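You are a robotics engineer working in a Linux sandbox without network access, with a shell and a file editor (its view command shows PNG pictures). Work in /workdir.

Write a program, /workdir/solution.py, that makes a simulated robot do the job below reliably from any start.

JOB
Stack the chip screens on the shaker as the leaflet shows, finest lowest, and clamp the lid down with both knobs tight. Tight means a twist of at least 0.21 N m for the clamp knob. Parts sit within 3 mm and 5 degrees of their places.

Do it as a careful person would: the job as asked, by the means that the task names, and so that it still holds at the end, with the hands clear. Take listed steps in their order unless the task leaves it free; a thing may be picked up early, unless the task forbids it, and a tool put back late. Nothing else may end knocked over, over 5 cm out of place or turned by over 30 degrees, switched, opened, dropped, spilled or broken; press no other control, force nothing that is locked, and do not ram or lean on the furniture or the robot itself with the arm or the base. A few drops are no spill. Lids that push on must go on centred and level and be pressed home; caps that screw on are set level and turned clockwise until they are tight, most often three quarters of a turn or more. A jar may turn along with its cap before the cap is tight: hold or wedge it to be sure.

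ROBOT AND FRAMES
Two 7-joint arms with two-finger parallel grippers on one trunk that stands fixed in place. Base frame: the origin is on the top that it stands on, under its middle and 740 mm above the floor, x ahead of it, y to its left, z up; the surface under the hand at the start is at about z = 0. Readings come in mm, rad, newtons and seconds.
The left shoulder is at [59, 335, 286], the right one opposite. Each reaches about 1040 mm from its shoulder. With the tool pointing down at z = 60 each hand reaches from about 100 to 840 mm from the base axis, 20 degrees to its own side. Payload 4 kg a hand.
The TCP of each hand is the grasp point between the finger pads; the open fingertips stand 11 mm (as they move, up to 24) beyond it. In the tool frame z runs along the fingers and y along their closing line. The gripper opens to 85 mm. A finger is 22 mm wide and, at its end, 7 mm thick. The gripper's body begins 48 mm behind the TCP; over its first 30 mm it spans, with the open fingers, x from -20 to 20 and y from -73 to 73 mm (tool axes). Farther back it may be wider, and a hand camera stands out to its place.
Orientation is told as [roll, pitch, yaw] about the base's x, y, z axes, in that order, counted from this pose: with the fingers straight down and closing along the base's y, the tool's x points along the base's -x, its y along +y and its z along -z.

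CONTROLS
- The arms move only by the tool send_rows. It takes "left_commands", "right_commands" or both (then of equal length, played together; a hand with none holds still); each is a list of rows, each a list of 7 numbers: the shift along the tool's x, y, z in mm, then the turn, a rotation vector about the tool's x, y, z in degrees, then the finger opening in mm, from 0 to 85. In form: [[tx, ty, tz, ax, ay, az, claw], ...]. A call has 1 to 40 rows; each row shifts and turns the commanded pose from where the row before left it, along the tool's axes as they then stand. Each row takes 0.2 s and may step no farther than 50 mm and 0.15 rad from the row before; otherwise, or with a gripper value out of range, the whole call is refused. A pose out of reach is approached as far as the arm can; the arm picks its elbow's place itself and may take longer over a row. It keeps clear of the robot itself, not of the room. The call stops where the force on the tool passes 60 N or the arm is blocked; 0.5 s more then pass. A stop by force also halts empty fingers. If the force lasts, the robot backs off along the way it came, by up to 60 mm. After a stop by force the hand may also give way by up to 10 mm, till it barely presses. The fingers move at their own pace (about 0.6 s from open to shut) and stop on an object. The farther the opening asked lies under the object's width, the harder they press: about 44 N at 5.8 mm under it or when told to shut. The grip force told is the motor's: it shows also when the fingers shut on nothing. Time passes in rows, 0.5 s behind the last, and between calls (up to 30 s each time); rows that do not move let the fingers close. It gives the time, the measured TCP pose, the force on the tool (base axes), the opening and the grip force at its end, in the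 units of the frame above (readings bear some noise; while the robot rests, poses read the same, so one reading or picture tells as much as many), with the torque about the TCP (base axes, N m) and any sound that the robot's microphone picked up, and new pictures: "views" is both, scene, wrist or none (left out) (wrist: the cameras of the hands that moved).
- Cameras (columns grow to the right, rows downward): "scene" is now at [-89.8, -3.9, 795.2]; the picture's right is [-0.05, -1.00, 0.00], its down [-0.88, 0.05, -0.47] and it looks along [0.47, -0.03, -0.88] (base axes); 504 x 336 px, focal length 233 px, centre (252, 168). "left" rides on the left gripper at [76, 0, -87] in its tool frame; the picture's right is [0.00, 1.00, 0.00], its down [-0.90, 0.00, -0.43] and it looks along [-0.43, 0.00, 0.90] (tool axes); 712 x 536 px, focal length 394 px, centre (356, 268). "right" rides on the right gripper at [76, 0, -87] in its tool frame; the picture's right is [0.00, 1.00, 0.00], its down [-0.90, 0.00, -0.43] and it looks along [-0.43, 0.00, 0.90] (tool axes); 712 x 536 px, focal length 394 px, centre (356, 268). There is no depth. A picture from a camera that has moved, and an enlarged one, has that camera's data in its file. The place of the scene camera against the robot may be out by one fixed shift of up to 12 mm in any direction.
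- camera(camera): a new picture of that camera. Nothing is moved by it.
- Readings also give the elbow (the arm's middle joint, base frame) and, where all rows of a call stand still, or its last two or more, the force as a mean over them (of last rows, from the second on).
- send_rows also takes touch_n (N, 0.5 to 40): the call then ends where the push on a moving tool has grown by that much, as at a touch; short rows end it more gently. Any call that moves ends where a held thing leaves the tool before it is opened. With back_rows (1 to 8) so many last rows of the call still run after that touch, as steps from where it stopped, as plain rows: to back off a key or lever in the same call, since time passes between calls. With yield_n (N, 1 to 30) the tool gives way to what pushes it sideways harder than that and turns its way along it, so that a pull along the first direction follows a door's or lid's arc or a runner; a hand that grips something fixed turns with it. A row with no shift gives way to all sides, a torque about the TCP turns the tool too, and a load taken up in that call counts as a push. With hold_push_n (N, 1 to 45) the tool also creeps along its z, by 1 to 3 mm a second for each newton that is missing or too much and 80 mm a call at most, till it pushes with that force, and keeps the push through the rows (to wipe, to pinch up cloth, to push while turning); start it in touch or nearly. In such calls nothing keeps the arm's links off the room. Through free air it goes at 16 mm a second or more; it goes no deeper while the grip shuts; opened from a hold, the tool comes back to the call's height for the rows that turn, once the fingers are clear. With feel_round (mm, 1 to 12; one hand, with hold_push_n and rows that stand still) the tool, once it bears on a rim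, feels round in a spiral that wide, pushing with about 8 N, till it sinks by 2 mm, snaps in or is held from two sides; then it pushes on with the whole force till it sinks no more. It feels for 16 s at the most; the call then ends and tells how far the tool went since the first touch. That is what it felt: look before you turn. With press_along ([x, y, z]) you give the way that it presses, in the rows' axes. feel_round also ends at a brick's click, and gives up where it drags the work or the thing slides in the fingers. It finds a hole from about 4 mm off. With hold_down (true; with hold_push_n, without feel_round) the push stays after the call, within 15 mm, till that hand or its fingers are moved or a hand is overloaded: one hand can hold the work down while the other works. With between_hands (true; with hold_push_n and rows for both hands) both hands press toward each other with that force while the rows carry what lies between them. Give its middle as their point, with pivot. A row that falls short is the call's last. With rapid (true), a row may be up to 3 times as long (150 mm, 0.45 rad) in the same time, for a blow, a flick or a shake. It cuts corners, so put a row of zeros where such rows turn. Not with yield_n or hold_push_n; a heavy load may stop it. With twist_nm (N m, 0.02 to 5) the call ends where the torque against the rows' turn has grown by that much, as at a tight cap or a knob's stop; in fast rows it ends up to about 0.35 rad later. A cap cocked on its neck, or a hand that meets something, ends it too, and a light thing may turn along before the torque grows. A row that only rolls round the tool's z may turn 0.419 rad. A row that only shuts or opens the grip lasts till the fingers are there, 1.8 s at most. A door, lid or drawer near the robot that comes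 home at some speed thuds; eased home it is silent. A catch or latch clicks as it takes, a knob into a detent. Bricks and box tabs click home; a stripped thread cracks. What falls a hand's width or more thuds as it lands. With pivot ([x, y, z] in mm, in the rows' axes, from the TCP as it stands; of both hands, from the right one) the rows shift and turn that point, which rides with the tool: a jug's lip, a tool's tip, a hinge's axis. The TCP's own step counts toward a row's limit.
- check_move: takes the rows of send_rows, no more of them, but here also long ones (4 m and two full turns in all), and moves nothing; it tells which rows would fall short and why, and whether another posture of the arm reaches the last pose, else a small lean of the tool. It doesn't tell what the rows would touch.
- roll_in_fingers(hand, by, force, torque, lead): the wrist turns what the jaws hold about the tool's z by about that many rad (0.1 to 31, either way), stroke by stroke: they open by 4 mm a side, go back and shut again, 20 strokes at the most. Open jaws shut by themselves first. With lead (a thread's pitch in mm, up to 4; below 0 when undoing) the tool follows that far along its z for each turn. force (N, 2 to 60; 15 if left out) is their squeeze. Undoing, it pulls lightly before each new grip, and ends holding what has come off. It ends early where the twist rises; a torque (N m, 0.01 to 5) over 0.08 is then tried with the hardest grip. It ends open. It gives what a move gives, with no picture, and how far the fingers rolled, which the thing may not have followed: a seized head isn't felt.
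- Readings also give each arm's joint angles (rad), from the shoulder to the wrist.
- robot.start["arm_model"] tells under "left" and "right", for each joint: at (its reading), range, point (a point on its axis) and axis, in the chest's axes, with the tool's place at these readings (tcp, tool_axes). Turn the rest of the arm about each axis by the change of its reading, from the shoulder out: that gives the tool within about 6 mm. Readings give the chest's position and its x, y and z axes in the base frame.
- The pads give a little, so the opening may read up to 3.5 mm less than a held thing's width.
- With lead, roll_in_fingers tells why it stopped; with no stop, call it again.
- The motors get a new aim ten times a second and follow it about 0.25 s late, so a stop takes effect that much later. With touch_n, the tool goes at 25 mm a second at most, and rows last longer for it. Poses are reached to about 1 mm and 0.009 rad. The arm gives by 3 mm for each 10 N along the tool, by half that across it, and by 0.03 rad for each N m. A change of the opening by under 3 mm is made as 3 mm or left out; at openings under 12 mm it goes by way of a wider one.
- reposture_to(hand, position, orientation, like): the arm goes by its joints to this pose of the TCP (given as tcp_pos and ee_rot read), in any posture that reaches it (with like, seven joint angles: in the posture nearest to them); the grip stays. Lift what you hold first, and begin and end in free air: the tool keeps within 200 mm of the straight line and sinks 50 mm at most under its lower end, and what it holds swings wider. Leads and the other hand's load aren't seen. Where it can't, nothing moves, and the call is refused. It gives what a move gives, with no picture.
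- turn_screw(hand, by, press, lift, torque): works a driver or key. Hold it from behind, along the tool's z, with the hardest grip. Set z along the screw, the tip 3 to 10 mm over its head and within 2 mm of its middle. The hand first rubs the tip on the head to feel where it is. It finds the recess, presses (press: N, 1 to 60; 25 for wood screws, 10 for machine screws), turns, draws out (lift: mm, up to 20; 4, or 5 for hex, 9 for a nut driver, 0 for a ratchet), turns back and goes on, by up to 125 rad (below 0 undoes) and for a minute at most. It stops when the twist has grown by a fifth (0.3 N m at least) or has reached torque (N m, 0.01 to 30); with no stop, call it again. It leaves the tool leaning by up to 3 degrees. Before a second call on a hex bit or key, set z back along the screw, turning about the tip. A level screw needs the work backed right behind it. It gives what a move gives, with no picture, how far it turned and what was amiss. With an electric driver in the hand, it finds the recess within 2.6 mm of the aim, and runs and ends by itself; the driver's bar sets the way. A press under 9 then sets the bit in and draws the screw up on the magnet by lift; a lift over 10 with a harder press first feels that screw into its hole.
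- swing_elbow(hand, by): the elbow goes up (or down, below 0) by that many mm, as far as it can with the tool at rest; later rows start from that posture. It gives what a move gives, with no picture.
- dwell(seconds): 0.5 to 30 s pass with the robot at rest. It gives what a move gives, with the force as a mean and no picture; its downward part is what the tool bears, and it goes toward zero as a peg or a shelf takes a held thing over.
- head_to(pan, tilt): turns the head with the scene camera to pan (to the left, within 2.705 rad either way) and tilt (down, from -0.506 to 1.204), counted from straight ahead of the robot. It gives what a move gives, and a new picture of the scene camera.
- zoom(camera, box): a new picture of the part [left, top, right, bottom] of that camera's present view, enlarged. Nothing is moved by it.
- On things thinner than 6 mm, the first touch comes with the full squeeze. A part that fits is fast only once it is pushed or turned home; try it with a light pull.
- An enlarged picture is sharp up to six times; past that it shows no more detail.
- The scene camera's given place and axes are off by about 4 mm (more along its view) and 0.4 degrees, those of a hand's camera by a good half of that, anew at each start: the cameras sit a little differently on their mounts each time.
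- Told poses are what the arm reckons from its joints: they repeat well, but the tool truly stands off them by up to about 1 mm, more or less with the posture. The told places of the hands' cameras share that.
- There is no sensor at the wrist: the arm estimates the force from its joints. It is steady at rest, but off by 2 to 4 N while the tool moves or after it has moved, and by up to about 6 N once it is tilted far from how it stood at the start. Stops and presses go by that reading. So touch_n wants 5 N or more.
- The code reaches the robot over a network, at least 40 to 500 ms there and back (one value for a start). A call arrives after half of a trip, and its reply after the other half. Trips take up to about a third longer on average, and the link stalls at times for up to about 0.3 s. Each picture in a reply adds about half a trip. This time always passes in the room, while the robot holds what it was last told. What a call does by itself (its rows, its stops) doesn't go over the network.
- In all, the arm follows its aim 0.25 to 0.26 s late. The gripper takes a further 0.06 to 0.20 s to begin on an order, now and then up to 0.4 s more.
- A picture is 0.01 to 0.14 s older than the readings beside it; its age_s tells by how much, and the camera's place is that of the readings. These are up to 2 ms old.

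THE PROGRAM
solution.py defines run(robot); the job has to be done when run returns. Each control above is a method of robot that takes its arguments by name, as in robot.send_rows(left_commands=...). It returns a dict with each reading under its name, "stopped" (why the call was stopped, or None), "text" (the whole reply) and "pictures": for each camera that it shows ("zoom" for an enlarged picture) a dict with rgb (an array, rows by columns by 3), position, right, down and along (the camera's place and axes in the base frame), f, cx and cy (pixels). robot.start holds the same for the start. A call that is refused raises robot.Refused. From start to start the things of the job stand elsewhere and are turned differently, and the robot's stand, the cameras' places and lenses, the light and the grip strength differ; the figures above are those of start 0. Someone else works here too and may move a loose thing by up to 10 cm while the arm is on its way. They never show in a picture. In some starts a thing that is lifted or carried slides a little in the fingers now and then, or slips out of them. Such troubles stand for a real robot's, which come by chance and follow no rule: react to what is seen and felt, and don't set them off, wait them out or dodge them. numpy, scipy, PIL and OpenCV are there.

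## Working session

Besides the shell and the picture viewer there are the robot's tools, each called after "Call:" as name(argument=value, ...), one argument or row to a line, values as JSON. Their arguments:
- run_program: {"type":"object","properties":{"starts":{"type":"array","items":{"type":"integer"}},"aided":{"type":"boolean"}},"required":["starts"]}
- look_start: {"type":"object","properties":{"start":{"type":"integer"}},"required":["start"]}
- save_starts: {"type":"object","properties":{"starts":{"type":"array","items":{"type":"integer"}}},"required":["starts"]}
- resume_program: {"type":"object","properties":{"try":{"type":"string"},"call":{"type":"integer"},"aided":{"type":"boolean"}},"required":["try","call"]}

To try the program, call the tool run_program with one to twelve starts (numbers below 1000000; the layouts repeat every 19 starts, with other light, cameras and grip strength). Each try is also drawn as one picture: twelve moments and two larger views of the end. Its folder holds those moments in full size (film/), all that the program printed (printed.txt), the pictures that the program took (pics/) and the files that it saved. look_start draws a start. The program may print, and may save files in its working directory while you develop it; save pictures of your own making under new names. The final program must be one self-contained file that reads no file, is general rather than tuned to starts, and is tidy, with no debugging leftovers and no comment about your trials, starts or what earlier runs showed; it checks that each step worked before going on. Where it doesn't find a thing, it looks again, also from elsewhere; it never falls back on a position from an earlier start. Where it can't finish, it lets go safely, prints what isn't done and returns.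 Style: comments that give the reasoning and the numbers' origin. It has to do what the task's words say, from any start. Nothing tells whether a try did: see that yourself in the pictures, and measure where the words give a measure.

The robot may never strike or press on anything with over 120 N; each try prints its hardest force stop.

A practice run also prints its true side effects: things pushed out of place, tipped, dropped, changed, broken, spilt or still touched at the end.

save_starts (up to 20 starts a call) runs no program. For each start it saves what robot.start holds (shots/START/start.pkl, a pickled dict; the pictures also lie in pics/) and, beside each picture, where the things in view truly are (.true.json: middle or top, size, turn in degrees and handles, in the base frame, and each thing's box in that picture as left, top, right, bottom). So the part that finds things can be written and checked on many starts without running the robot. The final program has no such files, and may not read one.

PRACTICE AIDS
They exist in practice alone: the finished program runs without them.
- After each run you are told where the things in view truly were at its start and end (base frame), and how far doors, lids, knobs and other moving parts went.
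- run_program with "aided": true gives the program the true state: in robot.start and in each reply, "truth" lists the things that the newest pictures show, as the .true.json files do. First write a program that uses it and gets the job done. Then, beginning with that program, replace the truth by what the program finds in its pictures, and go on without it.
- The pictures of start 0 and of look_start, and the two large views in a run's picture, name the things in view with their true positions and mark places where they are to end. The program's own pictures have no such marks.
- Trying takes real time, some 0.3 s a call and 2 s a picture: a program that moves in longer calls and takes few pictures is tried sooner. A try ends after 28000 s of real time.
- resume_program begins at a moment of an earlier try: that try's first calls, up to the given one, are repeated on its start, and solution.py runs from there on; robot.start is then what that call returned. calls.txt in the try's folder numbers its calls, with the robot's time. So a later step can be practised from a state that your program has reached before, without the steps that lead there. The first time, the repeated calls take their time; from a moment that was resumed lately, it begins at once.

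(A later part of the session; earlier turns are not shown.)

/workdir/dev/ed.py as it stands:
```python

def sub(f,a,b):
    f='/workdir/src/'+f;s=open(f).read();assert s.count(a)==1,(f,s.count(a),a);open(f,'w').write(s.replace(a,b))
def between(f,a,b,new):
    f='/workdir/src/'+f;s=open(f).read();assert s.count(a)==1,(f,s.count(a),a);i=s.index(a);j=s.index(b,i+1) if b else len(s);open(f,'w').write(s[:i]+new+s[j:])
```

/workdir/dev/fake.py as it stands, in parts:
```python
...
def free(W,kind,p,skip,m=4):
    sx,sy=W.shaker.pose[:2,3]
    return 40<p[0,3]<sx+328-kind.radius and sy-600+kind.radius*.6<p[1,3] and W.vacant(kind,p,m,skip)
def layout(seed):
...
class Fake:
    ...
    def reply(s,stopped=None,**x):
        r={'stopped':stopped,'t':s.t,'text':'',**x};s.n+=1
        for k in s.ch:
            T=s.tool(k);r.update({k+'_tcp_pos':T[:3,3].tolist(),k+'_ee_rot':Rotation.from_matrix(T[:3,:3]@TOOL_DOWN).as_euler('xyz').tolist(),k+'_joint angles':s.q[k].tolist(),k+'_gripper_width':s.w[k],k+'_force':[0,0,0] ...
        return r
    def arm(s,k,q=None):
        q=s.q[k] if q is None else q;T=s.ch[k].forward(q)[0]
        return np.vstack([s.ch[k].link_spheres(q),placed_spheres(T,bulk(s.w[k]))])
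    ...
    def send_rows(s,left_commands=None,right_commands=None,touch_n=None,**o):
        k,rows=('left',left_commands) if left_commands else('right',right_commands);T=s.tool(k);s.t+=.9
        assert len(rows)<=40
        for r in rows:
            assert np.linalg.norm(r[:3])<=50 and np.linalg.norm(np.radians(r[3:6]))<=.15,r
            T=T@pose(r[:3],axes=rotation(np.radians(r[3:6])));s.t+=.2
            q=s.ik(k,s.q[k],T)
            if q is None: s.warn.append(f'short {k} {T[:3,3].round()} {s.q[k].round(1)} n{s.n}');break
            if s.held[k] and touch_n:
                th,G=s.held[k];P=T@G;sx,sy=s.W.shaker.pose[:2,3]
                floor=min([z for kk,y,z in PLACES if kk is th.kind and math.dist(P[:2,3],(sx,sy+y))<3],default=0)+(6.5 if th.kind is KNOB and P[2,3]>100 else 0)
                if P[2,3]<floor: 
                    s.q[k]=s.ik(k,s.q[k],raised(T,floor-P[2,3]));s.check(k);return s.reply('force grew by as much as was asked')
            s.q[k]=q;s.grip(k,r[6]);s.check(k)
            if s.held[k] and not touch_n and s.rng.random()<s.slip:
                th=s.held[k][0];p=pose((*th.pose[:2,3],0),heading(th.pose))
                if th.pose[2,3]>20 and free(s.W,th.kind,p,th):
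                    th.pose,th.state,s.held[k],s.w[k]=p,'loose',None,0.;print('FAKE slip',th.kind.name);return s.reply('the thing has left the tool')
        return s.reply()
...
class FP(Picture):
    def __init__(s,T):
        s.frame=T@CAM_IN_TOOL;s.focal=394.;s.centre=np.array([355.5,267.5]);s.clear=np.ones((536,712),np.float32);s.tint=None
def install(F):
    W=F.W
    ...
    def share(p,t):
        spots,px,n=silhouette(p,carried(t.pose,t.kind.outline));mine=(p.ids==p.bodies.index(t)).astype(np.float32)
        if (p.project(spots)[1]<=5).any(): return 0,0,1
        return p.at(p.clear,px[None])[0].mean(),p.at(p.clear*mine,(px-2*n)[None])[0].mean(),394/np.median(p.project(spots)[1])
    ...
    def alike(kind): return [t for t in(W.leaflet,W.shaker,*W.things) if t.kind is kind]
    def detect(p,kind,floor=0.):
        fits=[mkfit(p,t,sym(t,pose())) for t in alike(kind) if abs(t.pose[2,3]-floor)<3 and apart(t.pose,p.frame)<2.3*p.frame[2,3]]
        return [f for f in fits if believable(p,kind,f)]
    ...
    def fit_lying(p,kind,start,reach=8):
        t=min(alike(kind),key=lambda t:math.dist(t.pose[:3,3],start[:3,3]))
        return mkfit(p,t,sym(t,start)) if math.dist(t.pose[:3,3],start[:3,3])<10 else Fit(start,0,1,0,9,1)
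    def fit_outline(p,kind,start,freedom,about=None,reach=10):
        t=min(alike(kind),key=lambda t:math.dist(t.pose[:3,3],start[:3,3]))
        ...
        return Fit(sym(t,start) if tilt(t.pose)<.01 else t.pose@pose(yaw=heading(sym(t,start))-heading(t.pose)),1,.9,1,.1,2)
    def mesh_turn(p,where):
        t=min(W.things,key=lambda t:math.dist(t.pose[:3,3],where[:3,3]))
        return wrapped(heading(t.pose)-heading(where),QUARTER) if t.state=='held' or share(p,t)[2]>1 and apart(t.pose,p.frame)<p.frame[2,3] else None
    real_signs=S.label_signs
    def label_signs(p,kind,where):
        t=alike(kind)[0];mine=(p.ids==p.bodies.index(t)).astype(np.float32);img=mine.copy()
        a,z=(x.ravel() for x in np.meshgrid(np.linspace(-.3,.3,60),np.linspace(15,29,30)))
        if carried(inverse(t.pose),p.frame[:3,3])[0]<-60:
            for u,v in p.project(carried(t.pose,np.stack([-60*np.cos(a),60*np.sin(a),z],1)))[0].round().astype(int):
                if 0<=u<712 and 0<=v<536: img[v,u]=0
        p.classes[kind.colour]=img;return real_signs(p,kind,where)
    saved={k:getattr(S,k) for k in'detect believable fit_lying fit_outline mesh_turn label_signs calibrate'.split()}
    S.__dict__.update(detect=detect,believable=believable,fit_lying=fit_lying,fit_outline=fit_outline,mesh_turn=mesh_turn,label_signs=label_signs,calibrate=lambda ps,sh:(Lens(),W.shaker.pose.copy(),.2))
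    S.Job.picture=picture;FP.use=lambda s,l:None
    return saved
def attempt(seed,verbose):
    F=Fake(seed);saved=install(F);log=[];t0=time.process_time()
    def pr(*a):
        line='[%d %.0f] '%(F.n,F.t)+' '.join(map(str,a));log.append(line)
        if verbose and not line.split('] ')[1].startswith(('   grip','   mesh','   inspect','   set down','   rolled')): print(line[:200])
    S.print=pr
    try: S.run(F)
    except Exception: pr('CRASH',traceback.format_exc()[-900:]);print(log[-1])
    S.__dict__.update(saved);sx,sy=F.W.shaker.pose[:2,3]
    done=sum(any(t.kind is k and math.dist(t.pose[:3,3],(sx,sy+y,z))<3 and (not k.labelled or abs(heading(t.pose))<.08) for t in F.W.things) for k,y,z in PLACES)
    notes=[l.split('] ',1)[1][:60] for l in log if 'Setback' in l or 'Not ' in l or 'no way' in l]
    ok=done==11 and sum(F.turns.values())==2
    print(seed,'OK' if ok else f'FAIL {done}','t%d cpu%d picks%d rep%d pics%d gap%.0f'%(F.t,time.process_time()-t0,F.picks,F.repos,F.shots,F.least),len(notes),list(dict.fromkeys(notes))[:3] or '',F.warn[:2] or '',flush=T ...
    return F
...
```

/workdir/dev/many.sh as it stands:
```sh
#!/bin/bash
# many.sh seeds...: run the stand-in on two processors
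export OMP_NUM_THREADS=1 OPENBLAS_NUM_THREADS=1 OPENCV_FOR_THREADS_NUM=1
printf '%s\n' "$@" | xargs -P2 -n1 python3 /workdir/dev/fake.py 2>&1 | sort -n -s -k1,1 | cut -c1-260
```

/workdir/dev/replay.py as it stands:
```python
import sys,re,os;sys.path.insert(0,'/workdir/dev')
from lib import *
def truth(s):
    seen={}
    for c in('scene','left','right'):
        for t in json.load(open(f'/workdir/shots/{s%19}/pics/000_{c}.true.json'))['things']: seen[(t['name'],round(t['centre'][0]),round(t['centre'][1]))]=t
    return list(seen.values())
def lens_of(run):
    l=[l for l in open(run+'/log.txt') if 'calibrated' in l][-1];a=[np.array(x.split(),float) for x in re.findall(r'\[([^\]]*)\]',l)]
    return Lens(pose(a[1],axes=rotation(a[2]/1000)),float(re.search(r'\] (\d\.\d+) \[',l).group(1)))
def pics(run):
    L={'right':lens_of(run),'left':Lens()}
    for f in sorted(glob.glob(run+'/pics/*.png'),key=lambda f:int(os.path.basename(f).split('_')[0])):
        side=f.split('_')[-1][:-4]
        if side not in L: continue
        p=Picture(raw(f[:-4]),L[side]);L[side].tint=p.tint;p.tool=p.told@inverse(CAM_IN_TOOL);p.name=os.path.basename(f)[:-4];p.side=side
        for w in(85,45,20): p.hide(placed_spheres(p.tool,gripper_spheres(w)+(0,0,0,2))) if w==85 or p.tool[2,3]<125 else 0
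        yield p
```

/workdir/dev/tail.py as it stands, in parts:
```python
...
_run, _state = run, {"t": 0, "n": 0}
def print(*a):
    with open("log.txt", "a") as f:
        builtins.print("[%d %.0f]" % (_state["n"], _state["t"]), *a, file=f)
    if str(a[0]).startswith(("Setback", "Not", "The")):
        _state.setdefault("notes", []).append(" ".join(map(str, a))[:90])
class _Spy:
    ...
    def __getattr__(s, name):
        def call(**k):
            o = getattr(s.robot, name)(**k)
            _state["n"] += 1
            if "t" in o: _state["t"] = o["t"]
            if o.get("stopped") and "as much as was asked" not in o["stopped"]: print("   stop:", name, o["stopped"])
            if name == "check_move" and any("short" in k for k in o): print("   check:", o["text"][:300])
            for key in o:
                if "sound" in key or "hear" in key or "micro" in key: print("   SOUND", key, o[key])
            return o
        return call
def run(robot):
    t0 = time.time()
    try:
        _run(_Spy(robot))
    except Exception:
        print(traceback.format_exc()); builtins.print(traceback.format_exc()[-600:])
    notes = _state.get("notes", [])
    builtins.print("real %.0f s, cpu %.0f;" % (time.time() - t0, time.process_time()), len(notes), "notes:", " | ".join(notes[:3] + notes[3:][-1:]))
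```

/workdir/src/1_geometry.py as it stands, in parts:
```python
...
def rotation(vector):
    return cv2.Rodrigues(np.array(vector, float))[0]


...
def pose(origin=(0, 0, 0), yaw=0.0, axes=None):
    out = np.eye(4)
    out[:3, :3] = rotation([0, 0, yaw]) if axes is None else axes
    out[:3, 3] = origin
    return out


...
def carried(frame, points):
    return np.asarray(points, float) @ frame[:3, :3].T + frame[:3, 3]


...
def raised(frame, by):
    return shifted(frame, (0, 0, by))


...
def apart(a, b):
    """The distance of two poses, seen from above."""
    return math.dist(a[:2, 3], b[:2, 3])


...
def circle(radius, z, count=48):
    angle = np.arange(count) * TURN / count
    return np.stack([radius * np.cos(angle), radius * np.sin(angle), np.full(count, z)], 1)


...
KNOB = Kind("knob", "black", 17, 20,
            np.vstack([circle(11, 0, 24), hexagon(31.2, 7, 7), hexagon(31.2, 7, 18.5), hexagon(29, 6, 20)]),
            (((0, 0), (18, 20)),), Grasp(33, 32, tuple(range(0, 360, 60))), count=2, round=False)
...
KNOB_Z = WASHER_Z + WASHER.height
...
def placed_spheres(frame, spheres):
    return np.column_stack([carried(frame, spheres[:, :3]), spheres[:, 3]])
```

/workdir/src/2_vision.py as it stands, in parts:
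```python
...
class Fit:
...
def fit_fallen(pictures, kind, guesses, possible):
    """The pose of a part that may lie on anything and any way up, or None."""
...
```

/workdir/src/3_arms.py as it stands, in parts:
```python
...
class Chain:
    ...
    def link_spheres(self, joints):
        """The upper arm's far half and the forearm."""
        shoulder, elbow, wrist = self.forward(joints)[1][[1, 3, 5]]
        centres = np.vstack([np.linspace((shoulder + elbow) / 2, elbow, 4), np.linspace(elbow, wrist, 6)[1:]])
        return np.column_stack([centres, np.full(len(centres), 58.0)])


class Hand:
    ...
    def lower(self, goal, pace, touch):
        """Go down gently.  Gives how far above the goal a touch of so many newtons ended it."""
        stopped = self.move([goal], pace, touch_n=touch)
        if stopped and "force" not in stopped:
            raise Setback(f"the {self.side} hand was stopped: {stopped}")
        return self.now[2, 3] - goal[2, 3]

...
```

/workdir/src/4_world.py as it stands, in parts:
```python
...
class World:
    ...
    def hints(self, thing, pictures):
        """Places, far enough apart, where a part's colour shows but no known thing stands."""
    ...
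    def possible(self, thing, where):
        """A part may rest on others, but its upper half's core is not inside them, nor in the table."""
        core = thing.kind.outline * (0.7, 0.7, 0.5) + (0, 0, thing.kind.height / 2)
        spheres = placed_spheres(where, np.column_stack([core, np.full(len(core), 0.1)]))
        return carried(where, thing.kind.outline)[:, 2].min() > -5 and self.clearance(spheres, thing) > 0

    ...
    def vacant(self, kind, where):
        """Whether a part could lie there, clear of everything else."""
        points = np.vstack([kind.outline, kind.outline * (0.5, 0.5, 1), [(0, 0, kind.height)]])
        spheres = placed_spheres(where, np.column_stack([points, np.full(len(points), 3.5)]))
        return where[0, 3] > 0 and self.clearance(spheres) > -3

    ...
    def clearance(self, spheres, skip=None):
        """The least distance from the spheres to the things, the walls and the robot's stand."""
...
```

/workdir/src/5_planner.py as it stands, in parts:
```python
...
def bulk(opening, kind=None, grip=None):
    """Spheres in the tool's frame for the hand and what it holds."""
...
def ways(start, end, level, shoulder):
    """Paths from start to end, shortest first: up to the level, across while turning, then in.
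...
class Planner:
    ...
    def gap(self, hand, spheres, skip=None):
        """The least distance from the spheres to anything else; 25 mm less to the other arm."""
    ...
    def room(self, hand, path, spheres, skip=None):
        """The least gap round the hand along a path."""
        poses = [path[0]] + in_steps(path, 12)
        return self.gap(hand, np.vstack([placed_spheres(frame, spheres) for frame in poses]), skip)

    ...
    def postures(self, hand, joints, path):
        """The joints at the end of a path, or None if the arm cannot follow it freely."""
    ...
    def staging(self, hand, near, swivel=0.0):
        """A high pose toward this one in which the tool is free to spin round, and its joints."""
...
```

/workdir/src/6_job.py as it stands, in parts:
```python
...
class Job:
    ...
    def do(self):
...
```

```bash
        part.pose = plan.goal
        self.let_go(plan.hand, "loose")
        self.look(plan.hand)

    def bring(self, thing, plan):
        """Take a part to its place and see that it sits there."""
        hand, name = plan.hand, thing.kind.name
        self.pick(thing, plan)
        self.carry(hand, plan.goal)
        early = self.set_down(hand, plan.goal)
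        if early < -4 and self.fitted:
            self.fitted.pop().lose(upset=True)
            raise Setback(f"there is nothing under the {name}")
        if thing.kind is KNOB:
            hand.load, thing.pose = None, raised(plan.goal, early)
            self.run_down(thing)
            return
        thing.pose = plan.goal
        self.let_go(hand, "placed")
        seen = self.inspect(thing, plan.goal)
        if seen is None or not in_place(thing.kind, seen, plan.goal):
            thing.lose(upset=True)
            raise Setback(f"the {name} does not seem to sit right")

    def fit(self):
        """Fill the next place.  Gives False if a part was only brought nearer."""
        kind = PLACES[len(self.fitted)][0]
        place = self.place(kind)
        # Of two alike, one that has gone astray comes first: it may lie in the other's way.
        thing = min(self.world.loose(kind),
                    key=lambda thing: -1 if thing.pose is None or thing.upset else apart(thing.pose, place))
        self.find(thing)
        if kind.labelled:
            self.find_label(thing)
            if thing.pose is None:
                raise Setback(f"the {kind.name} is not where it was")
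        turn_known = thing.label_known or not kind.labelled
        if turn_known and in_place(kind, thing.pose, place):
            thing.pose = pose((*place[:2, 3], thing.pose[2, 3]), heading(thing.pose))
            if kind is KNOB:
                self.straddle(thing)
                self.run_down(thing)
        else:
            plan = turn_known and self.planner.transfer(self.right, thing, thing.pose, 0, self.places(kind))
            if not plan:
                self.relay(thing)
                return False
            print("fit", kind.name, thing.pose[:2, 3].round(1), round(math.degrees(heading(thing.pose))), thing.votes if kind.labelled else "", "tool yaw", round(math.degrees(heading(thing.pose @ plan.grasp))), round(math.degrees(heading(plan.goal @ plan.grasp))))  # DEBUG
            self.bring(thing, plan)
        thing.state = "placed"
        self.fitted.append(thing)
        return True

    # ---- the knobs

    def measure_knob(self, knob):
        """Note its yaw, and its height where that is out by more than a picture's 3 mm."""
        seen = self.inspect(knob, knob.pose, 0.5)
        if seen is not None:
            z = (seen if abs(seen[2, 3] - knob.pose[2, 3]) > 3 else knob.pose)[2, 3]
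            knob.pose = pose((*knob.pose[:2, 3], z), heading(seen))
        return seen is not None

    def straddle(self, knob):
        """Put the open fingers on either side of a knob's flats, with the wrist wound back."""
        hand = self.right

        def unwound(tool):
            joints = self.planner.posture(hand, tool)
            return math.inf if joints is None else abs(joints[6] - STROKE / 2)

        tool = min((knob.pose @ grasp for grasp in grasps(KNOB, 0)), key=unwound)
        self.travel(hand, raised(tool, 70), KNOB.grasp.opening)
        self.measure_knob(knob)
        tool = min((knob.pose @ grasp for grasp in grasps(KNOB, 0)), key=lambda other: mismatch(other, tool)[1])
        hand.settle(raised(tool, 30))
        if hand.lower(tool, 4, 8) > 3:
            raise Setback("the fingers met something at a knob")
        hand.settle(tool)

    def run_down(self, knob):
        """Spin the knob between the fingers down to 1 mm over its washer, or else off again."""
        hand, knob.state = self.right, "loose"
        for _ in range(3):
            stopped = None
            while not stopped and (turns := min((knob.pose[2, 3] - KNOB_Z - 1) / PITCH, 2)) > 0.05:
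                rolled, stopped = hand.spin(turns)
                knob.pose = pose(knob.pose[:3, 3] - (0, 0, max(rolled, 0.1) * PITCH), heading(hand.now))
                print("   rolled", round(rolled, 2), stopped, knob.pose[2, 3].round(1), hand.now[:3, 3], hand.joints[6])  # DEBUG
                hand.settle(knob.pose @ tool_pose((0, 0, KNOB.grasp.height), 0))
            hand.go(raised(hand.now, 70), pace=20)
            if not self.measure_knob(knob):
                knob.lose(upset=True)
                raise Setback("a knob does not show on its rod")
            if knob.pose[2, 3] < KNOB_Z + 3:
                return
            self.straddle(knob)
        hand.spin(-4.9)
        hand.load, knob.state = knob, "held"
        hand.grip = hand.taken = inverse(tool_pose((0, 0, KNOB.grasp.height), 0))
        hand.set_opening(0)
        raise Setback("a knob does not run down its thread")

    def tighten(self, knob):
        """Turn a knob by one stroke in the hardest grip.  Gives whether it has proved tight."""
        hand, twists = self.right, []
        self.straddle(knob)
        before = heading(knob.pose)
        hand.set_opening(0)
        for _ in range(15):
            twists.append(hand.screw(STROKE / 15))
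            knob.pose = at_height(knob.pose, max(knob.pose[2, 3] - PITCH * STROKE / 15 / TURN, KNOB_Z - 2))
            if len(twists) > 1 and np.mean(twists[-2:]) > TIGHT:
                break
        hand.set_opening(KNOB.grasp.opening)
        hand.go(raised(hand.now, 70), pace=20)
        # A weak grip slips before it gets to TIGHT.  Then the knob must have stayed put,
        # against a twist that was read at least twice above the one asked for.
        stayed = self.measure_knob(knob) and abs(wrapped(heading(knob.pose) - before, TURN / 6)) < 0.2
        print("   stroke", round(knob.pose[1, 3]), len(twists), "stayed" if stayed else "", "mean %.2f" % np.mean(twists), np.round(twists[-6:], 2), knob.pose[2, 3].round(1), hand.joints[6])  # DEBUG
        return np.mean(twists[-2:]) > TIGHT or (stayed and sorted(twists)[-2] > ASKED)

    def clamp(self):
        """The bar rocks on the lid's boss, so the knobs take turns until each was tight twice running."""
        in_a_row = 0
        # Twenty strokes take a knob down by 10 mm, far more than is left.
        for knob in itertools.islice(itertools.cycle(self.fitted[-2:]), 40):
            in_a_row = in_a_row + 1 if self.tighten(knob) else 0
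            if in_a_row == 4:
                return True
        raise GiveUp("the knobs do not prove tight")

    # ---- the whole

    def recover(self):
        """After a setback, leave both hands empty and off what they were at."""
        for hand in self.hands:
            try:
                if hand.load:
                    self.put_down(hand)
                elif hand.now[2, 3] < TRAVEL_LEVELS[-1]:
                    if hand.opening == 0:
                        hand.set_opening(KNOB.grasp.opening)
                    self.withdraw(hand)
            except Setback as setback:
                print(f"Setback: {setback}")

    def persist(self, step):
        """Try a step until it gives a result."""
        for _ in range(14):
            try:
                if step():
                    return
            except Setback as setback:
                print(f"Setback: {setback}")
                self.recover()
                self.setbacks += 1
                if self.setbacks > 40:
                    break
        raise GiveUp("too many setbacks")

    def do(self):
        for hand in self.hands:
            self.look(hand, self.robot.start["pictures"].get(hand.side))
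        self.find(self.world.shaker)
        self.persist(self.calibrate)
        # Everything is found before anything is moved, so that no move runs into what is unknown.
        for thing in (self.world.leaflet, *self.world.things):
            self.find(thing)
        print("found", [(t.kind.name, *t.pose[:2, 3].round().tolist()) for t in self.world.standing()], self.world.left, self.world.right, self.world.far)  # DEBUG
        self.planner.choose_rests()
        while len(self.fitted) < len(PLACES):
            self.persist(self.fit)
        self.persist(self.clamp)

    def clear_hands(self):
        self.recover()
        for hand in self.hands:
            try:
                if mismatch(hand.now, hand.rest)[0] > 20:
                    self.travel(hand, hand.rest)
            except Setback as setback:
                print(f"The {hand.side} hand stays where it is: {setback}")


def run(robot):
    job = Job(robot)
    try:
        job.do()
        print("Done: the screens are stacked, and the lid is clamped down with both knobs tight.")
    except GiveUp as reason:
        left = [f"fit the {kind.name}" for kind, _, _ in PLACES[len(job.fitted):]] + ["tighten the knobs"]
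        print(f"Not finished, as {reason}.  Still to do: {', '.join(left)}.")
    job.clear_hands()
E
python3 - <<'E'
import sys;sys.path.insert(0,'/workdir/dev')
from ed import *
sub('1_geometry.py','import functools\n','import collections\nimport functools\n')
sub('6_job.py','        self.tight = False\n','')
sub('4_world.py','    def possible(self','''    def hints(self, thing, pictures):
        """Places, far enough apart, where a part's colour shows but no known thing stands."""
        hints = []
        for picture in pictures:
            for guess in rough_poses(picture, thing.kind, 0, 0.4):
                if self.possible(thing, guess) and self.seen_share(guess[:2, 3], 120) > 0.3:
                    hints.append(guess)
        # Those that several pictures agree on come first.
        hints.sort(key=lambda hint: -sum(apart(hint, other) < 30 for other in hints[:]))
        return [hint for k, hint in enumerate(hints) if all(apart(hint, other) > 100 for other in hints[:k])]

    def possible(self''')
E
./build.sh dev/tail.py
```

```text
2025 solution.py
```

```bash
cd /workdir && python3 - <<'E'
import sys;sys.path.insert(0,'/workdir/dev')
from ed import *
sub('4_world.py',"hints.sort(key=lambda hint: -sum(apart(hint, other) < 30 for other in hints[:]))","hints = sorted(hints, key=lambda hint: -sum(apart(hint, other) < 30 for other in hints))")
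f='/workdir/dev/fake.py';s=open(f).read()
def r(a,b):
    global s
    assert s.count(a)==1,a;s=s.replace(a,b)
r("k+'_torque':[0,0,0]})","k+'_torque':[0,0,s.twist(k)]})")
r("    def arm(s,k,q=None):","""    def twist(s,k):
        th=s.held[k] and s.held[k][0]
        if th and th.kind is KNOB and 200<th.pose[2,3]<KNOB_Z-1.2: s.turns[th]=True;return .5
        return 0
    def arm(s,k,q=None):""")
r("W.vacant(kind,p,m,skip)","W.clearance(placed_spheres(p,np.column_stack([(pts:=np.vstack([kind.outline,kind.outline*(.5,.5,1),[(0,0,kind.height)]])),np.full(len(pts),3.5)])),skip)>m")
r("if th.pose[2,3]>20 and free(s.W,th.kind,p,th):\n","if 20<th.pose[2,3] and not(th.kind is KNOB and 220<th.pose[2,3]<250) and free(s.W,th.kind,p,th):\n                    if s.rng.random()<.5 and th.kind.count==1: p=p@pose(axes=rotation(circle(.2,0,36)[s.rng.integers(36)]));p=raised(p,-carried(p,th.kind.outline)[:,2].min())\n")
r("return s.reply('the thing has left the tool')","return s.reply('the held thing left the tool')")
r("s.tint=None\n","s.tint=None;s.doubt=.5\n")
r("def detect(p,kind,floor=0.):","def detect(p,kind,floor=0.):")
r("if abs(t.pose[2,3]-floor)<3 and","if not t.askew and")
r("        t=min(alike(kind),key=lambda t:math.dist(t.pose[:3,3],start[:3,3]))\n        return mkfit","        t=min(alike(kind),key=lambda t:math.dist(t.pose[:3,3],start[:3,3]))\n        if t.askew: return Fit(start,0,1,0,9,1)\n        return mkfit")
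r("    def mesh_turn(p,where):","""    def fit_fallen(ps,kind,guesses,possible):
        ok=[t for t in alike(kind) if possible(t.pose) and sum(share(p,t)[1]>.5 for p in ps)>1]
        return ok[0].pose.copy() if ok else None
    def rough_poses(p,kind,floor,least): return [pose((*t.pose[:2,3],floor)) for t in alike(kind) if share(p,t)[1]>.5]
    def mesh_turn(p,where):""")
r("'detect believable fit_lying","'fit_fallen rough_poses detect believable fit_lying")
r("S.__dict__.update(detect=detect,","S.__dict__.update(fit_fallen=fit_fallen,rough_poses=rough_poses,detect=detect,")
r("'   rolled'))","'   rolled','   stroke'))")
r("if 'Setback' in l or 'Not ' in l or 'no way' in l]","if 'Setback' in l or 'Not ' in l or 'no way' in l or 'stays' in l or 'Another' in l]")
open(f,'w').write(s)
f='/workdir/dev/tail.py';s=open(f).read()
r('("Setback", "Not", "The")','("Setback", "Not", "The", "Another")')
r('''            for key in o:
                if "sound" in key or "hear" in key or "micro" in key: print("   SOUND", key, o[key])
''','''            for line in o.get("text", "").split("\\n"):
                if any(w in line.lower() for w in ("sound", "hear", "micro", "thud", "crack", "click")): print("   SOUND", line)
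            if name == "send_rows" and "F" not in _state and o["right_finger_force"] > 8: _state["F"] = o["right_finger_force"]
''')
r('''builtins.print("real %.0f s, cpu %.0f;" % (time.time() - t0, time.process_time()),''','''builtins.print("F", _state.get("F"), "cpu %.0f;" % time.process_time(),''')
open(f,'w').write(s)
E
time dev/many.sh 15 17 8 18
```

```text
Still running in the background as job /tmp/bash_jobs.1000/9f6df2b06626 (pid 5114).
```

```bash
kill -INT 5127; sleep 2; cat /tmp/bash_jobs.1000/9f6df2b06626/stdout | tail -30; cd /workdir; OMP_NUM_THREADS=1 timeout 150 python3 -u dev/fake.py -v 18 | cut -c1-170 | tail -25
```

```text
  File "solution.py", line 1611, in find_label
    picture = self.look_from([view for _, view in sorted(views, key=lambda view: -view[0])])
  File "solution.py", line 1537, in look_from
    self.travel(hand, view)
    ~~~~~~~~~~~^^^^^^^^^^^^
  File "solution.py", line 1488, in travel
    self.travel(other, other.rest)
    ~~~~~~~~~~~^^^^^^^^^^^^^^^^^^^
  File "solution.py", line 1502, in travel
    out = planner.empty_route(hand, hand.joints, hand.now, above, spheres)
  File "solution.py", line 1297, in empty_route
    return self.route(hand, joints, start, end, spheres, TRAVEL_LEVELS, ending)
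           ~~~~~~~~~~^^^^^^^^^^^^^^^^^^^^^^^^^^^^^^^^^^^^^^^^^^^^^^^^^^^^^^^^^^
  File "solution.py", line 1286, in route
    if self.room(hand, path, spheres, skip) >= margin:
       ~~~~~~~~~^^^^^^^^^^^^^^^^^^^^^^^^^^^
  File "solution.py", line 1251, in room
    return self.gap(hand, np.vstack([placed_spheres(frame, spheres) for frame in poses]), skip)
                                     ~~~~~~~~~~~~~~^^^^^^^^^^^^^^^^
  File "solution.py", line 281, in placed_spheres
    return np.column_stack([carried(frame, spheres[:, :3]), spheres[:, 3]])
           ~~~~~~~~~~~~~~~^^^^^^^^^^^^^^^^^^^^^^^^^^^^^^^^^^^^^^^^^^^^^^^^^
    def _column_stack_dispatcher(tup):
    
KeyboardInterrupt
xargs: python3: terminated by signal 2
8 OK t1297 cpu83 picks28 rep3 pics121 gap2 0  
15 OK t1234 cpu72 picks26 rep6 pics111 gap2 0  
17 OK t1197 cpu77 picks26 rep3 pics110 gap2 0  
[77 241] Another view is needed: the right hand cannot rise
[78 242] Another view is needed: the right hand cannot rise
[79 243] Another view is needed: the right hand cannot rise
[80 244] Another view is needed: the right hand cannot rise
[81 245] Another view is needed: the right hand cannot rise
[82 246] Another view is needed: the right hand cannot rise
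[83 247] Another view is needed: the right hand cannot rise
[84 249] Another view is needed: the right hand cannot rise
[85 250] Another view is needed: the right hand cannot rise
[86 251] Another view is needed: the right hand cannot rise
[87 252] Another view is needed: the right hand cannot rise
[88 253] Another view is needed: the right hand cannot rise
[89 254] Another view is needed: the right hand cannot rise
[90 255] Another view is needed: the right hand cannot rise
[91 256] Another view is needed: the right hand cannot rise
[92 257] Another view is needed: the right hand cannot rise
[93 258] Another view is needed: the right hand cannot rise
[94 260] Another view is needed: the right hand cannot rise
[95 261] Another view is needed: the right hand cannot rise
[96 262] Another view is needed: the right hand cannot rise
[97 263] Another view is needed: the right hand cannot rise
[98 264] Another view is needed: the right hand cannot rise
[99 265] Another view is needed: the right hand cannot rise
[100 266] Another view is needed: the right hand cannot rise
[101 267] Another view is needed: the right hand cannot rise
```

```bash
cd /workdir; cat > /tmp/d.py <<'E'
import sys;sys.path.insert(0,'/workdir/dev')
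from fake import *
F=Fake(18);install(F)
class Stop(Exception): pass
def pr(*a):
    l=' '.join(map(str,a))
    if not l.startswith('   ') or 'relay' in l: print(F.n,l[:200])
    if 'cannot rise' in l: raise Stop
S.print=pr;job=S.Job(F)
try: job.do()
except Stop: pass
h=job.right;print(h.now,h.joints,F.warn[:3]);W=job.world;print(W.shaker.pose[:2,3],W.leaflet.pose[:2,3],W.left,W.right,W.far,h.rest[:3,3])
P=job.planner;sp=bulk(85);above=P.staging(h,h.now)[0];print(above[:3,3],P.room(h,[h.now],sp),P.room(h,[above],sp),P.gap(h,h.chain.link_spheres(h.joints)))
for path in list(ways(h.now,above,310,h.chain.shoulder))[:3]: print(P.room(h,path,sp),P.postures(h,h.joints,path))
E
OMP_NUM_THREADS=1 python3 /tmp/d.py
```

```text
7 calibrated [0. 0. 0.] [0. 0. 0.] 1.0 [415. -85.] -0.0 0.2 6
10 found [('shaker', 415.0, -85.0), ('leaflet', 528.0, -319.0), ('catch pan', 483.0, 346.0), ('blue screen', 229.0, -474.0), ('green screen', 358.0, 154.0), ('yellow screen', 438.0, -466.0), ('red screen
10    relay catch pan left 0.0 [483. 346.] [490. 260.]
22 fit catch pan [490. 260.] 0  tool yaw -90 -90
37 fit blue screen [ 229. -474.] 17 [ 0. -1. -2. -1.] tool yaw -88 -105
51 fit green screen [358. 154.] -17 [ 1. -4.  0. -2.] tool yaw -107 -90
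62 fit yellow screen [ 438. -466.] 4 [1. 0. 0. 0.] tool yaw -101 -105
75 Another view is needed: the right hand cannot rise
[[  0.55   0.83  -0.   226.04]
 [  0.83  -0.55  -0.   317.1 ]
 [ -0.     0.    -1.   252.25]
 [  0.     0.     0.     1.  ]] [ 1.42  1.03  0.6   0.39 -0.51  1.78 -0.22] ['short right [226. 317. 291.] [ 1.4  1.   0.6  0.4 -0.5  1.8 -0.2] n74']
[415. -85.] [ 528. -319.] 794.0 -684.0 731.0 [ 250. -554.  440.]
[220.   129.55 370.  ] 27.311400781527027 433.2946966575283 24.460054240833983
26.703034238773228 None
26.703034238773228 None
15.294500935740004 None
```

```bash
cd /workdir && wc -l src/*.py && cat build.sh && cat dev/many.sh && cat src/1_geometry.py
```

```text
   281 src/1_geometry.py
   468 src/2_vision.py
   187 src/3_arms.py
   210 src/4_world.py
   291 src/5_planner.py
   558 src/6_job.py
  1995 total
#!/bin/bash
# build.sh [final]: join the pieces; "final" drops the DEBUG lines
cd /workdir
if [ "$1" = final ]; then cat src/[0-9]_*.py | grep -v '# DEBUG$' > solution.py; else cat src/[0-9]_*.py $1 > solution.py; fi
python3 -m py_compile solution.py && wc -l solution.py
#!/bin/bash
# many.sh seeds...: run the stand-in on two processors
export OMP_NUM_THREADS=1 OPENBLAS_NUM_THREADS=1 OPENCV_FOR_THREADS_NUM=1
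printf '%s\n' "$@" | xargs -P2 -n1 python3 /workdir/dev/fake.py 2>&1 | sort -n -s -k1,1 | cut -c1-260
"""Stack the chip screens on the shaker as the leaflet shows, and clamp the lid down.

The leaflet's order: catch pan; blue, green, yellow and red screen (finest first, size
labels to the front); lid; clamp bar; two washers; two knobs.

The hand cameras find every part by its colour and fit its outline.  The right hand,
whose camera is first calibrated on the shaker, does all the fitting together.  A part
that it cannot take in a useful grip is first put down on a free spot, by either hand.
Each part is measured on the table, in the fingers and in its place.

Units are mm, rad, N and s; a pose is a 4 x 4 matrix in the base frame.
"""
import collections
import functools
import itertools
import math
from dataclasses import dataclass, field

import cv2
import numpy as np
from scipy.optimize import least_squares
from scipy.spatial.distance import cdist
from scipy.spatial.transform import Rotation

QUARTER = math.pi / 2
TURN = 2 * math.pi


class Setback(Exception):
    """A step did not work; it may be tried again."""


class GiveUp(Exception):
    """The job cannot be finished."""


# ---------------------------------------------------------------- poses

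TOOL_DOWN = np.diag([-1.0, 1.0, -1.0])   # the tool's axes at roll = pitch = yaw = 0


def rotation(vector):
    return cv2.Rodrigues(np.array(vector, float))[0]


def rotation_vector(matrix):
    return cv2.Rodrigues(np.array(matrix[:3, :3]))[0][:, 0]


def pose(origin=(0, 0, 0), yaw=0.0, axes=None):
    out = np.eye(4)
    out[:3, :3] = rotation([0, 0, yaw]) if axes is None else axes
    out[:3, 3] = origin
    return out


def told_pose(origin, axes):
    """A pose from three axes as the robot tells them, rounded and so not quite square."""
    return pose(origin, axes=Rotation.from_matrix(np.transpose(axes)).as_matrix())


def tool_pose(origin, yaw, lean=0.0):
    """Fingers down and camera looking toward yaw; lean tips the tool about its closing line."""
    return pose(origin, axes=rotation([0, 0, yaw]) @ rotation([0, lean, 0]) @ TOOL_DOWN)


def inverse(frame):
    return pose(-frame[:3, :3].T @ frame[:3, 3], axes=frame[:3, :3].T)


def carried(frame, points):
    return np.asarray(points, float) @ frame[:3, :3].T + frame[:3, 3]


def shifted(frame, shift):
    return pose(frame[:3, 3] + shift, axes=frame[:3, :3])


def raised(frame, by):
    return shifted(frame, (0, 0, by))


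def at_height(frame, z):
    return raised(frame, z - frame[2, 3])


def heading(frame):
    """The yaw of a part or a tool, told by its y axis."""
    return math.atan2(-frame[0, 1], frame[1, 1])


def tilt(frame):
    return math.acos(np.clip(frame[2, 2], -1, 1))


def apart(a, b):
    """The distance of two poses, seen from above."""
    return math.dist(a[:2, 3], b[:2, 3])


def mismatch(a, b):
    """The distance and the angle between two poses."""
    return math.dist(a[:3, 3], b[:3, 3]), np.linalg.norm(rotation_vector(inverse(a) @ b))


def alike(a, b, distance, angle):
    return np.all(np.less(mismatch(a, b), (distance, angle)))


def in_steps(path, pace, turn_pace=0.14):
    """The poses after a path's first, filled in so that no step is longer than the paces."""
    poses = []
    for start, end in zip(path, path[1:]):
        shift, turn = end[:3, 3] - start[:3, 3], rotation_vector(inverse(start) @ end)
        count = math.ceil(max(np.linalg.norm(shift) / pace, np.linalg.norm(turn) / turn_pace))
        poses += [pose(start[:3, 3] + shift * k / count, axes=start[:3, :3] @ rotation(turn * k / count))
                  for k in range(1, count + 1)]
    return poses or [path[-1]]


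def wrapped(angle, period=TURN):
    return (angle + period / 2) % period - period / 2


def ramp(value, zero, one):
    return np.clip((value - zero) / (one - zero), 0, 1)


def circle(radius, z, count=48):
    angle = np.arange(count) * TURN / count
    return np.stack([radius * np.cos(angle), radius * np.sin(angle), np.full(count, z)], 1)


def block(xs, ys, zs):
    return np.array(list(itertools.product(xs, ys, zs)), float)


def rounded(half_x, half_y, corner, z):
    """A rectangle with rounded corners."""
    arc = circle(corner, z, 24)[:7] + (half_x - corner, half_y - corner, 0)
    return np.vstack([arc * (x, y, 1) for x in (-1, 1) for y in (-1, 1)])


def hexagon(flats, corner, z):
    """A hexagon with rounded corners and two flats square to y."""
    middle = np.repeat(np.arange(6), 5) * TURN / 6
    normal = middle + np.tile(np.linspace(-1, 1, 5), 6) * TURN / 12
    reach = (flats / 2 - corner) / math.cos(TURN / 12)
    return np.stack([reach * np.cos(middle) + corner * np.cos(normal),
                     reach * np.sin(middle) + corner * np.sin(normal), np.full(30, z)], 1)


# ---------------------------------------------------------------- the parts
# Sizes are measured from calibrated close-ups.  A part's frame lies in the middle of its
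# underside with z up; a screen's label faces its -x, and the bar lies along its y.

@dataclass(frozen=True)
class Grasp:
    width: float          # of what comes between the pads
    height: float         # of the TCP over the part's underside; the tips are 24 mm lower
    yaws: tuple           # of the tool, in degrees
    offsets: tuple = (0,)  # of the TCP from the part's middle, along the closing line
    slides: tuple = (0,)   # across the closing line; these serve only in tight corners

    @property
    def opening(self):
        """For the approach: 10 mm to spare on either side."""
        return self.width + 20


@dataclass(frozen=True, eq=False)
class Kind:
    name: str
    colour: str
    radius: float         # of the footprint
    height: float
    outline: np.ndarray   # points whose convex hull is the silhouette
    solids: tuple         # lower and upper corners, as (radius, z) or as (x, y, z)
    grasp: Grasp = None
    count: int = 1
    round: bool = True
    labelled: bool = False
    holes: tuple = ()     # outlines of holes in its top


ROD_Y, ROD_TOP = 82.0, 244.0
PITCH = 1.25              # of the M8 rods
SKIRT = 8.0               # pan, screens and lid nest this deep in the rim below
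ANY_YAW = tuple(range(0, 360, 15))


def tray(height):
    return np.vstack([circle(56, 0, 72), circle(60, SKIRT, 72), circle(60, height, 72)])


# At 120 mm the pan and the screens are too wide for the jaws, so they go by their wall.
TRAY_SOLIDS = (((56, 0), (60, 36)), ((0, 0), (60, 9)))
BY_WALL = Grasp(4, 40, ANY_YAW, (-58.2, 58.2))
PAN = Kind("catch pan", "grey", 60, 36, tray(36), TRAY_SOLIDS, BY_WALL)
SCREENS = [Kind(colour + " screen", colour, 60, 36, tray(36), TRAY_SOLIDS, BY_WALL, labelled=True)
           for colour in ("blue", "green", "yellow", "red")]
LID = Kind("lid", "black", 60, 30, tray(30), (((0, 0), (60, 30)),), Grasp(26, 38, ANY_YAW))
BAR = Kind("clamp bar", "metal", 99, 12, block((-13, 13), np.linspace(-98, 98, 15), (0, 12)),
           (((-13, -98, 0), (13, 98, 12)),), Grasp(26, 26, (90, 270), slides=(0, -55, 55)), round=False,
           holes=tuple(circle(4.8, 12) + (0, y, 0) for y in (-ROD_Y, ROD_Y)))
WASHER = Kind("washer", "orange", 12, 6, np.vstack([circle(12, 0.2), circle(12, 5.9)]),
              (((0, 0), (12, 6)),), Grasp(24, 25.5, ANY_YAW), count=2)
KNOB = Kind("knob", "black", 17, 20,
            np.vstack([circle(11, 0, 24), hexagon(31.2, 7, 7), hexagon(31.2, 7, 18.5), hexagon(29, 6, 20)]),
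            (((0, 0), (18, 20)),), Grasp(33, 32, tuple(range(0, 360, 60))), count=2, round=False)
KINDS = [PAN, *SCREENS, LID, BAR, WASHER, KNOB]

# The shaker's frame lies on the table under the seat ring; its label faces -x.
DECK = 40.0               # the top of its base
SEAT_RING = np.vstack([circle(64, DECK, 72), circle(64, DECK + 8, 72)])
BOLTS = [np.vstack([circle(4.8, DECK + 2, 18), circle(4.8, DECK + 4, 18)]) + (x, y, 0)
         for x in (-60, 60) for y in (-90, 90)]
ROD_TIPS = [circle(4, ROD_TOP - 1, 24) + (0, y, 0) for y in (-ROD_Y, ROD_Y)]
SHAKER = Kind("shaker", "teal", 130, DECK,
              np.vstack([rounded(75, 105, 8, 8), rounded(75, 105, 8, 32), rounded(70, 100, 5, DECK)]),
              (((-75, -105, 0), (75, 105, DECK + 4)), ((0, 0), (64, DECK + 8)),
               *(((-4, y - 4, 0), (4, y + 4, ROD_TOP)) for y in (-ROD_Y, ROD_Y))), round=False)

# The leaflet leans back on an easel; its frame lies in the middle of the sheet's foot.
# Its solids are 6 mm too large all round, since its pose is known less well.
SHEET_RUN, SHEET_HEIGHT, SHEET_HALF, EASEL_DEPTH = 146.0, 265.0, 210.0, 193.0
LEAFLET = Kind("leaflet", "paper", SHEET_HALF, SHEET_HEIGHT,
               np.vstack([block([0], (-SHEET_HALF, SHEET_HALF), [0]),
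                          block([SHEET_RUN], (-SHEET_HALF, SHEET_HALF), [SHEET_HEIGHT])]),
               tuple(((SHEET_RUN * k / 24 - 4, -SHEET_HALF - 6, 0),
                      (EASEL_DEPTH, SHEET_HALF + 6, SHEET_HEIGHT * (k + 1) / 24 + 6)) for k in range(24)),
               round=False)

# The places in the leaflet's order, as kind, y and z in the shaker's frame.  Each tray
# raises the stack by its height less the skirt; the bar lies on the lid's boss.
LID_Z = DECK + 5 * (PAN.height - SKIRT)
BAR_Z = LID_Z + LID.height
WASHER_Z = BAR_Z + BAR.height
KNOB_Z = WASHER_Z + WASHER.height
PLACES = ([(kind, 0, DECK + k * (PAN.height - SKIRT)) for k, kind in enumerate([PAN, *SCREENS, LID])]
          + [(BAR, 0, BAR_Z)] + [(WASHER, y, WASHER_Z) for y in (-ROD_Y, ROD_Y)]
          + [(KNOB, y, KNOB_Z) for y in (-ROD_Y, ROD_Y)])


# ---------------------------------------------------------------- the robot's bulk
# Spheres are rows of x, y, z and radius.

CAMERA = np.array([76.0, 0.0, -87.0])   # in the tool's frame
WRIST = 310.0                           # from the TCP back to the wrist's pivot


def fingertip(opening):
    """How far the tips stand beyond the TCP: they swing on 57 mm links, 11 (open) to 24."""
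    return math.sqrt(57.0 ** 2 - (opening / 2 - 5) ** 2) - 32.7


def gripper_spheres(opening):
    """The fingers with their links, and the housing, in the tool's frame."""
    gap, tip = opening / 2, fingertip(opening)
    knuckle = np.array([gap + 19, tip - 52])
    link = np.array([55 + opening / 12, -63 - opening * 0.28])
    side = [(x, gap + 4, tip - 4, 4) for x in (-7, 0, 7)] + [(0, 22, -70, 24)]
    for x in (-6, 6):
        side += [(x, gap + 7, tip - back, 7) for back in (13, 24, 35)]
        side += [(x, *(knuckle + share * (link - knuckle)), 14) for share in (0, 0.5, 1)]
        side += [(x, gap / 2 + 8, tip / 2 - 58, 14)]
    return np.vstack([side, np.multiply(side, (1, -1, 1, 1))])


WRIST_SPHERES = np.array(
    [(-42, 0, -100, 22), (0, 0, -WRIST, 55)] + [(0, 0, -z, 41) for z in range(110, 290, 35)]
    + [(82, 0, -102, 26), (55, 0, -112, 12)]                 # the camera and its strut
    + [(55, y, -152, 24) for y in (-28, 0, 28)], float)      # the module behind it

# The trunk's foot, plate and pole, and the columns under the shoulders, in the base frame.
STAND_SOLIDS = (((0, 0), (52, 130)), ((-80, -45, 80), (62, 45, 125)), ((0, 0), (32, 900)))
COLUMN_SOLIDS = (((0, 0), (50, 345)),)


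def placed_spheres(frame, spheres):
    return np.column_stack([carried(frame, spheres[:, :3]), spheres[:, 3]])
```

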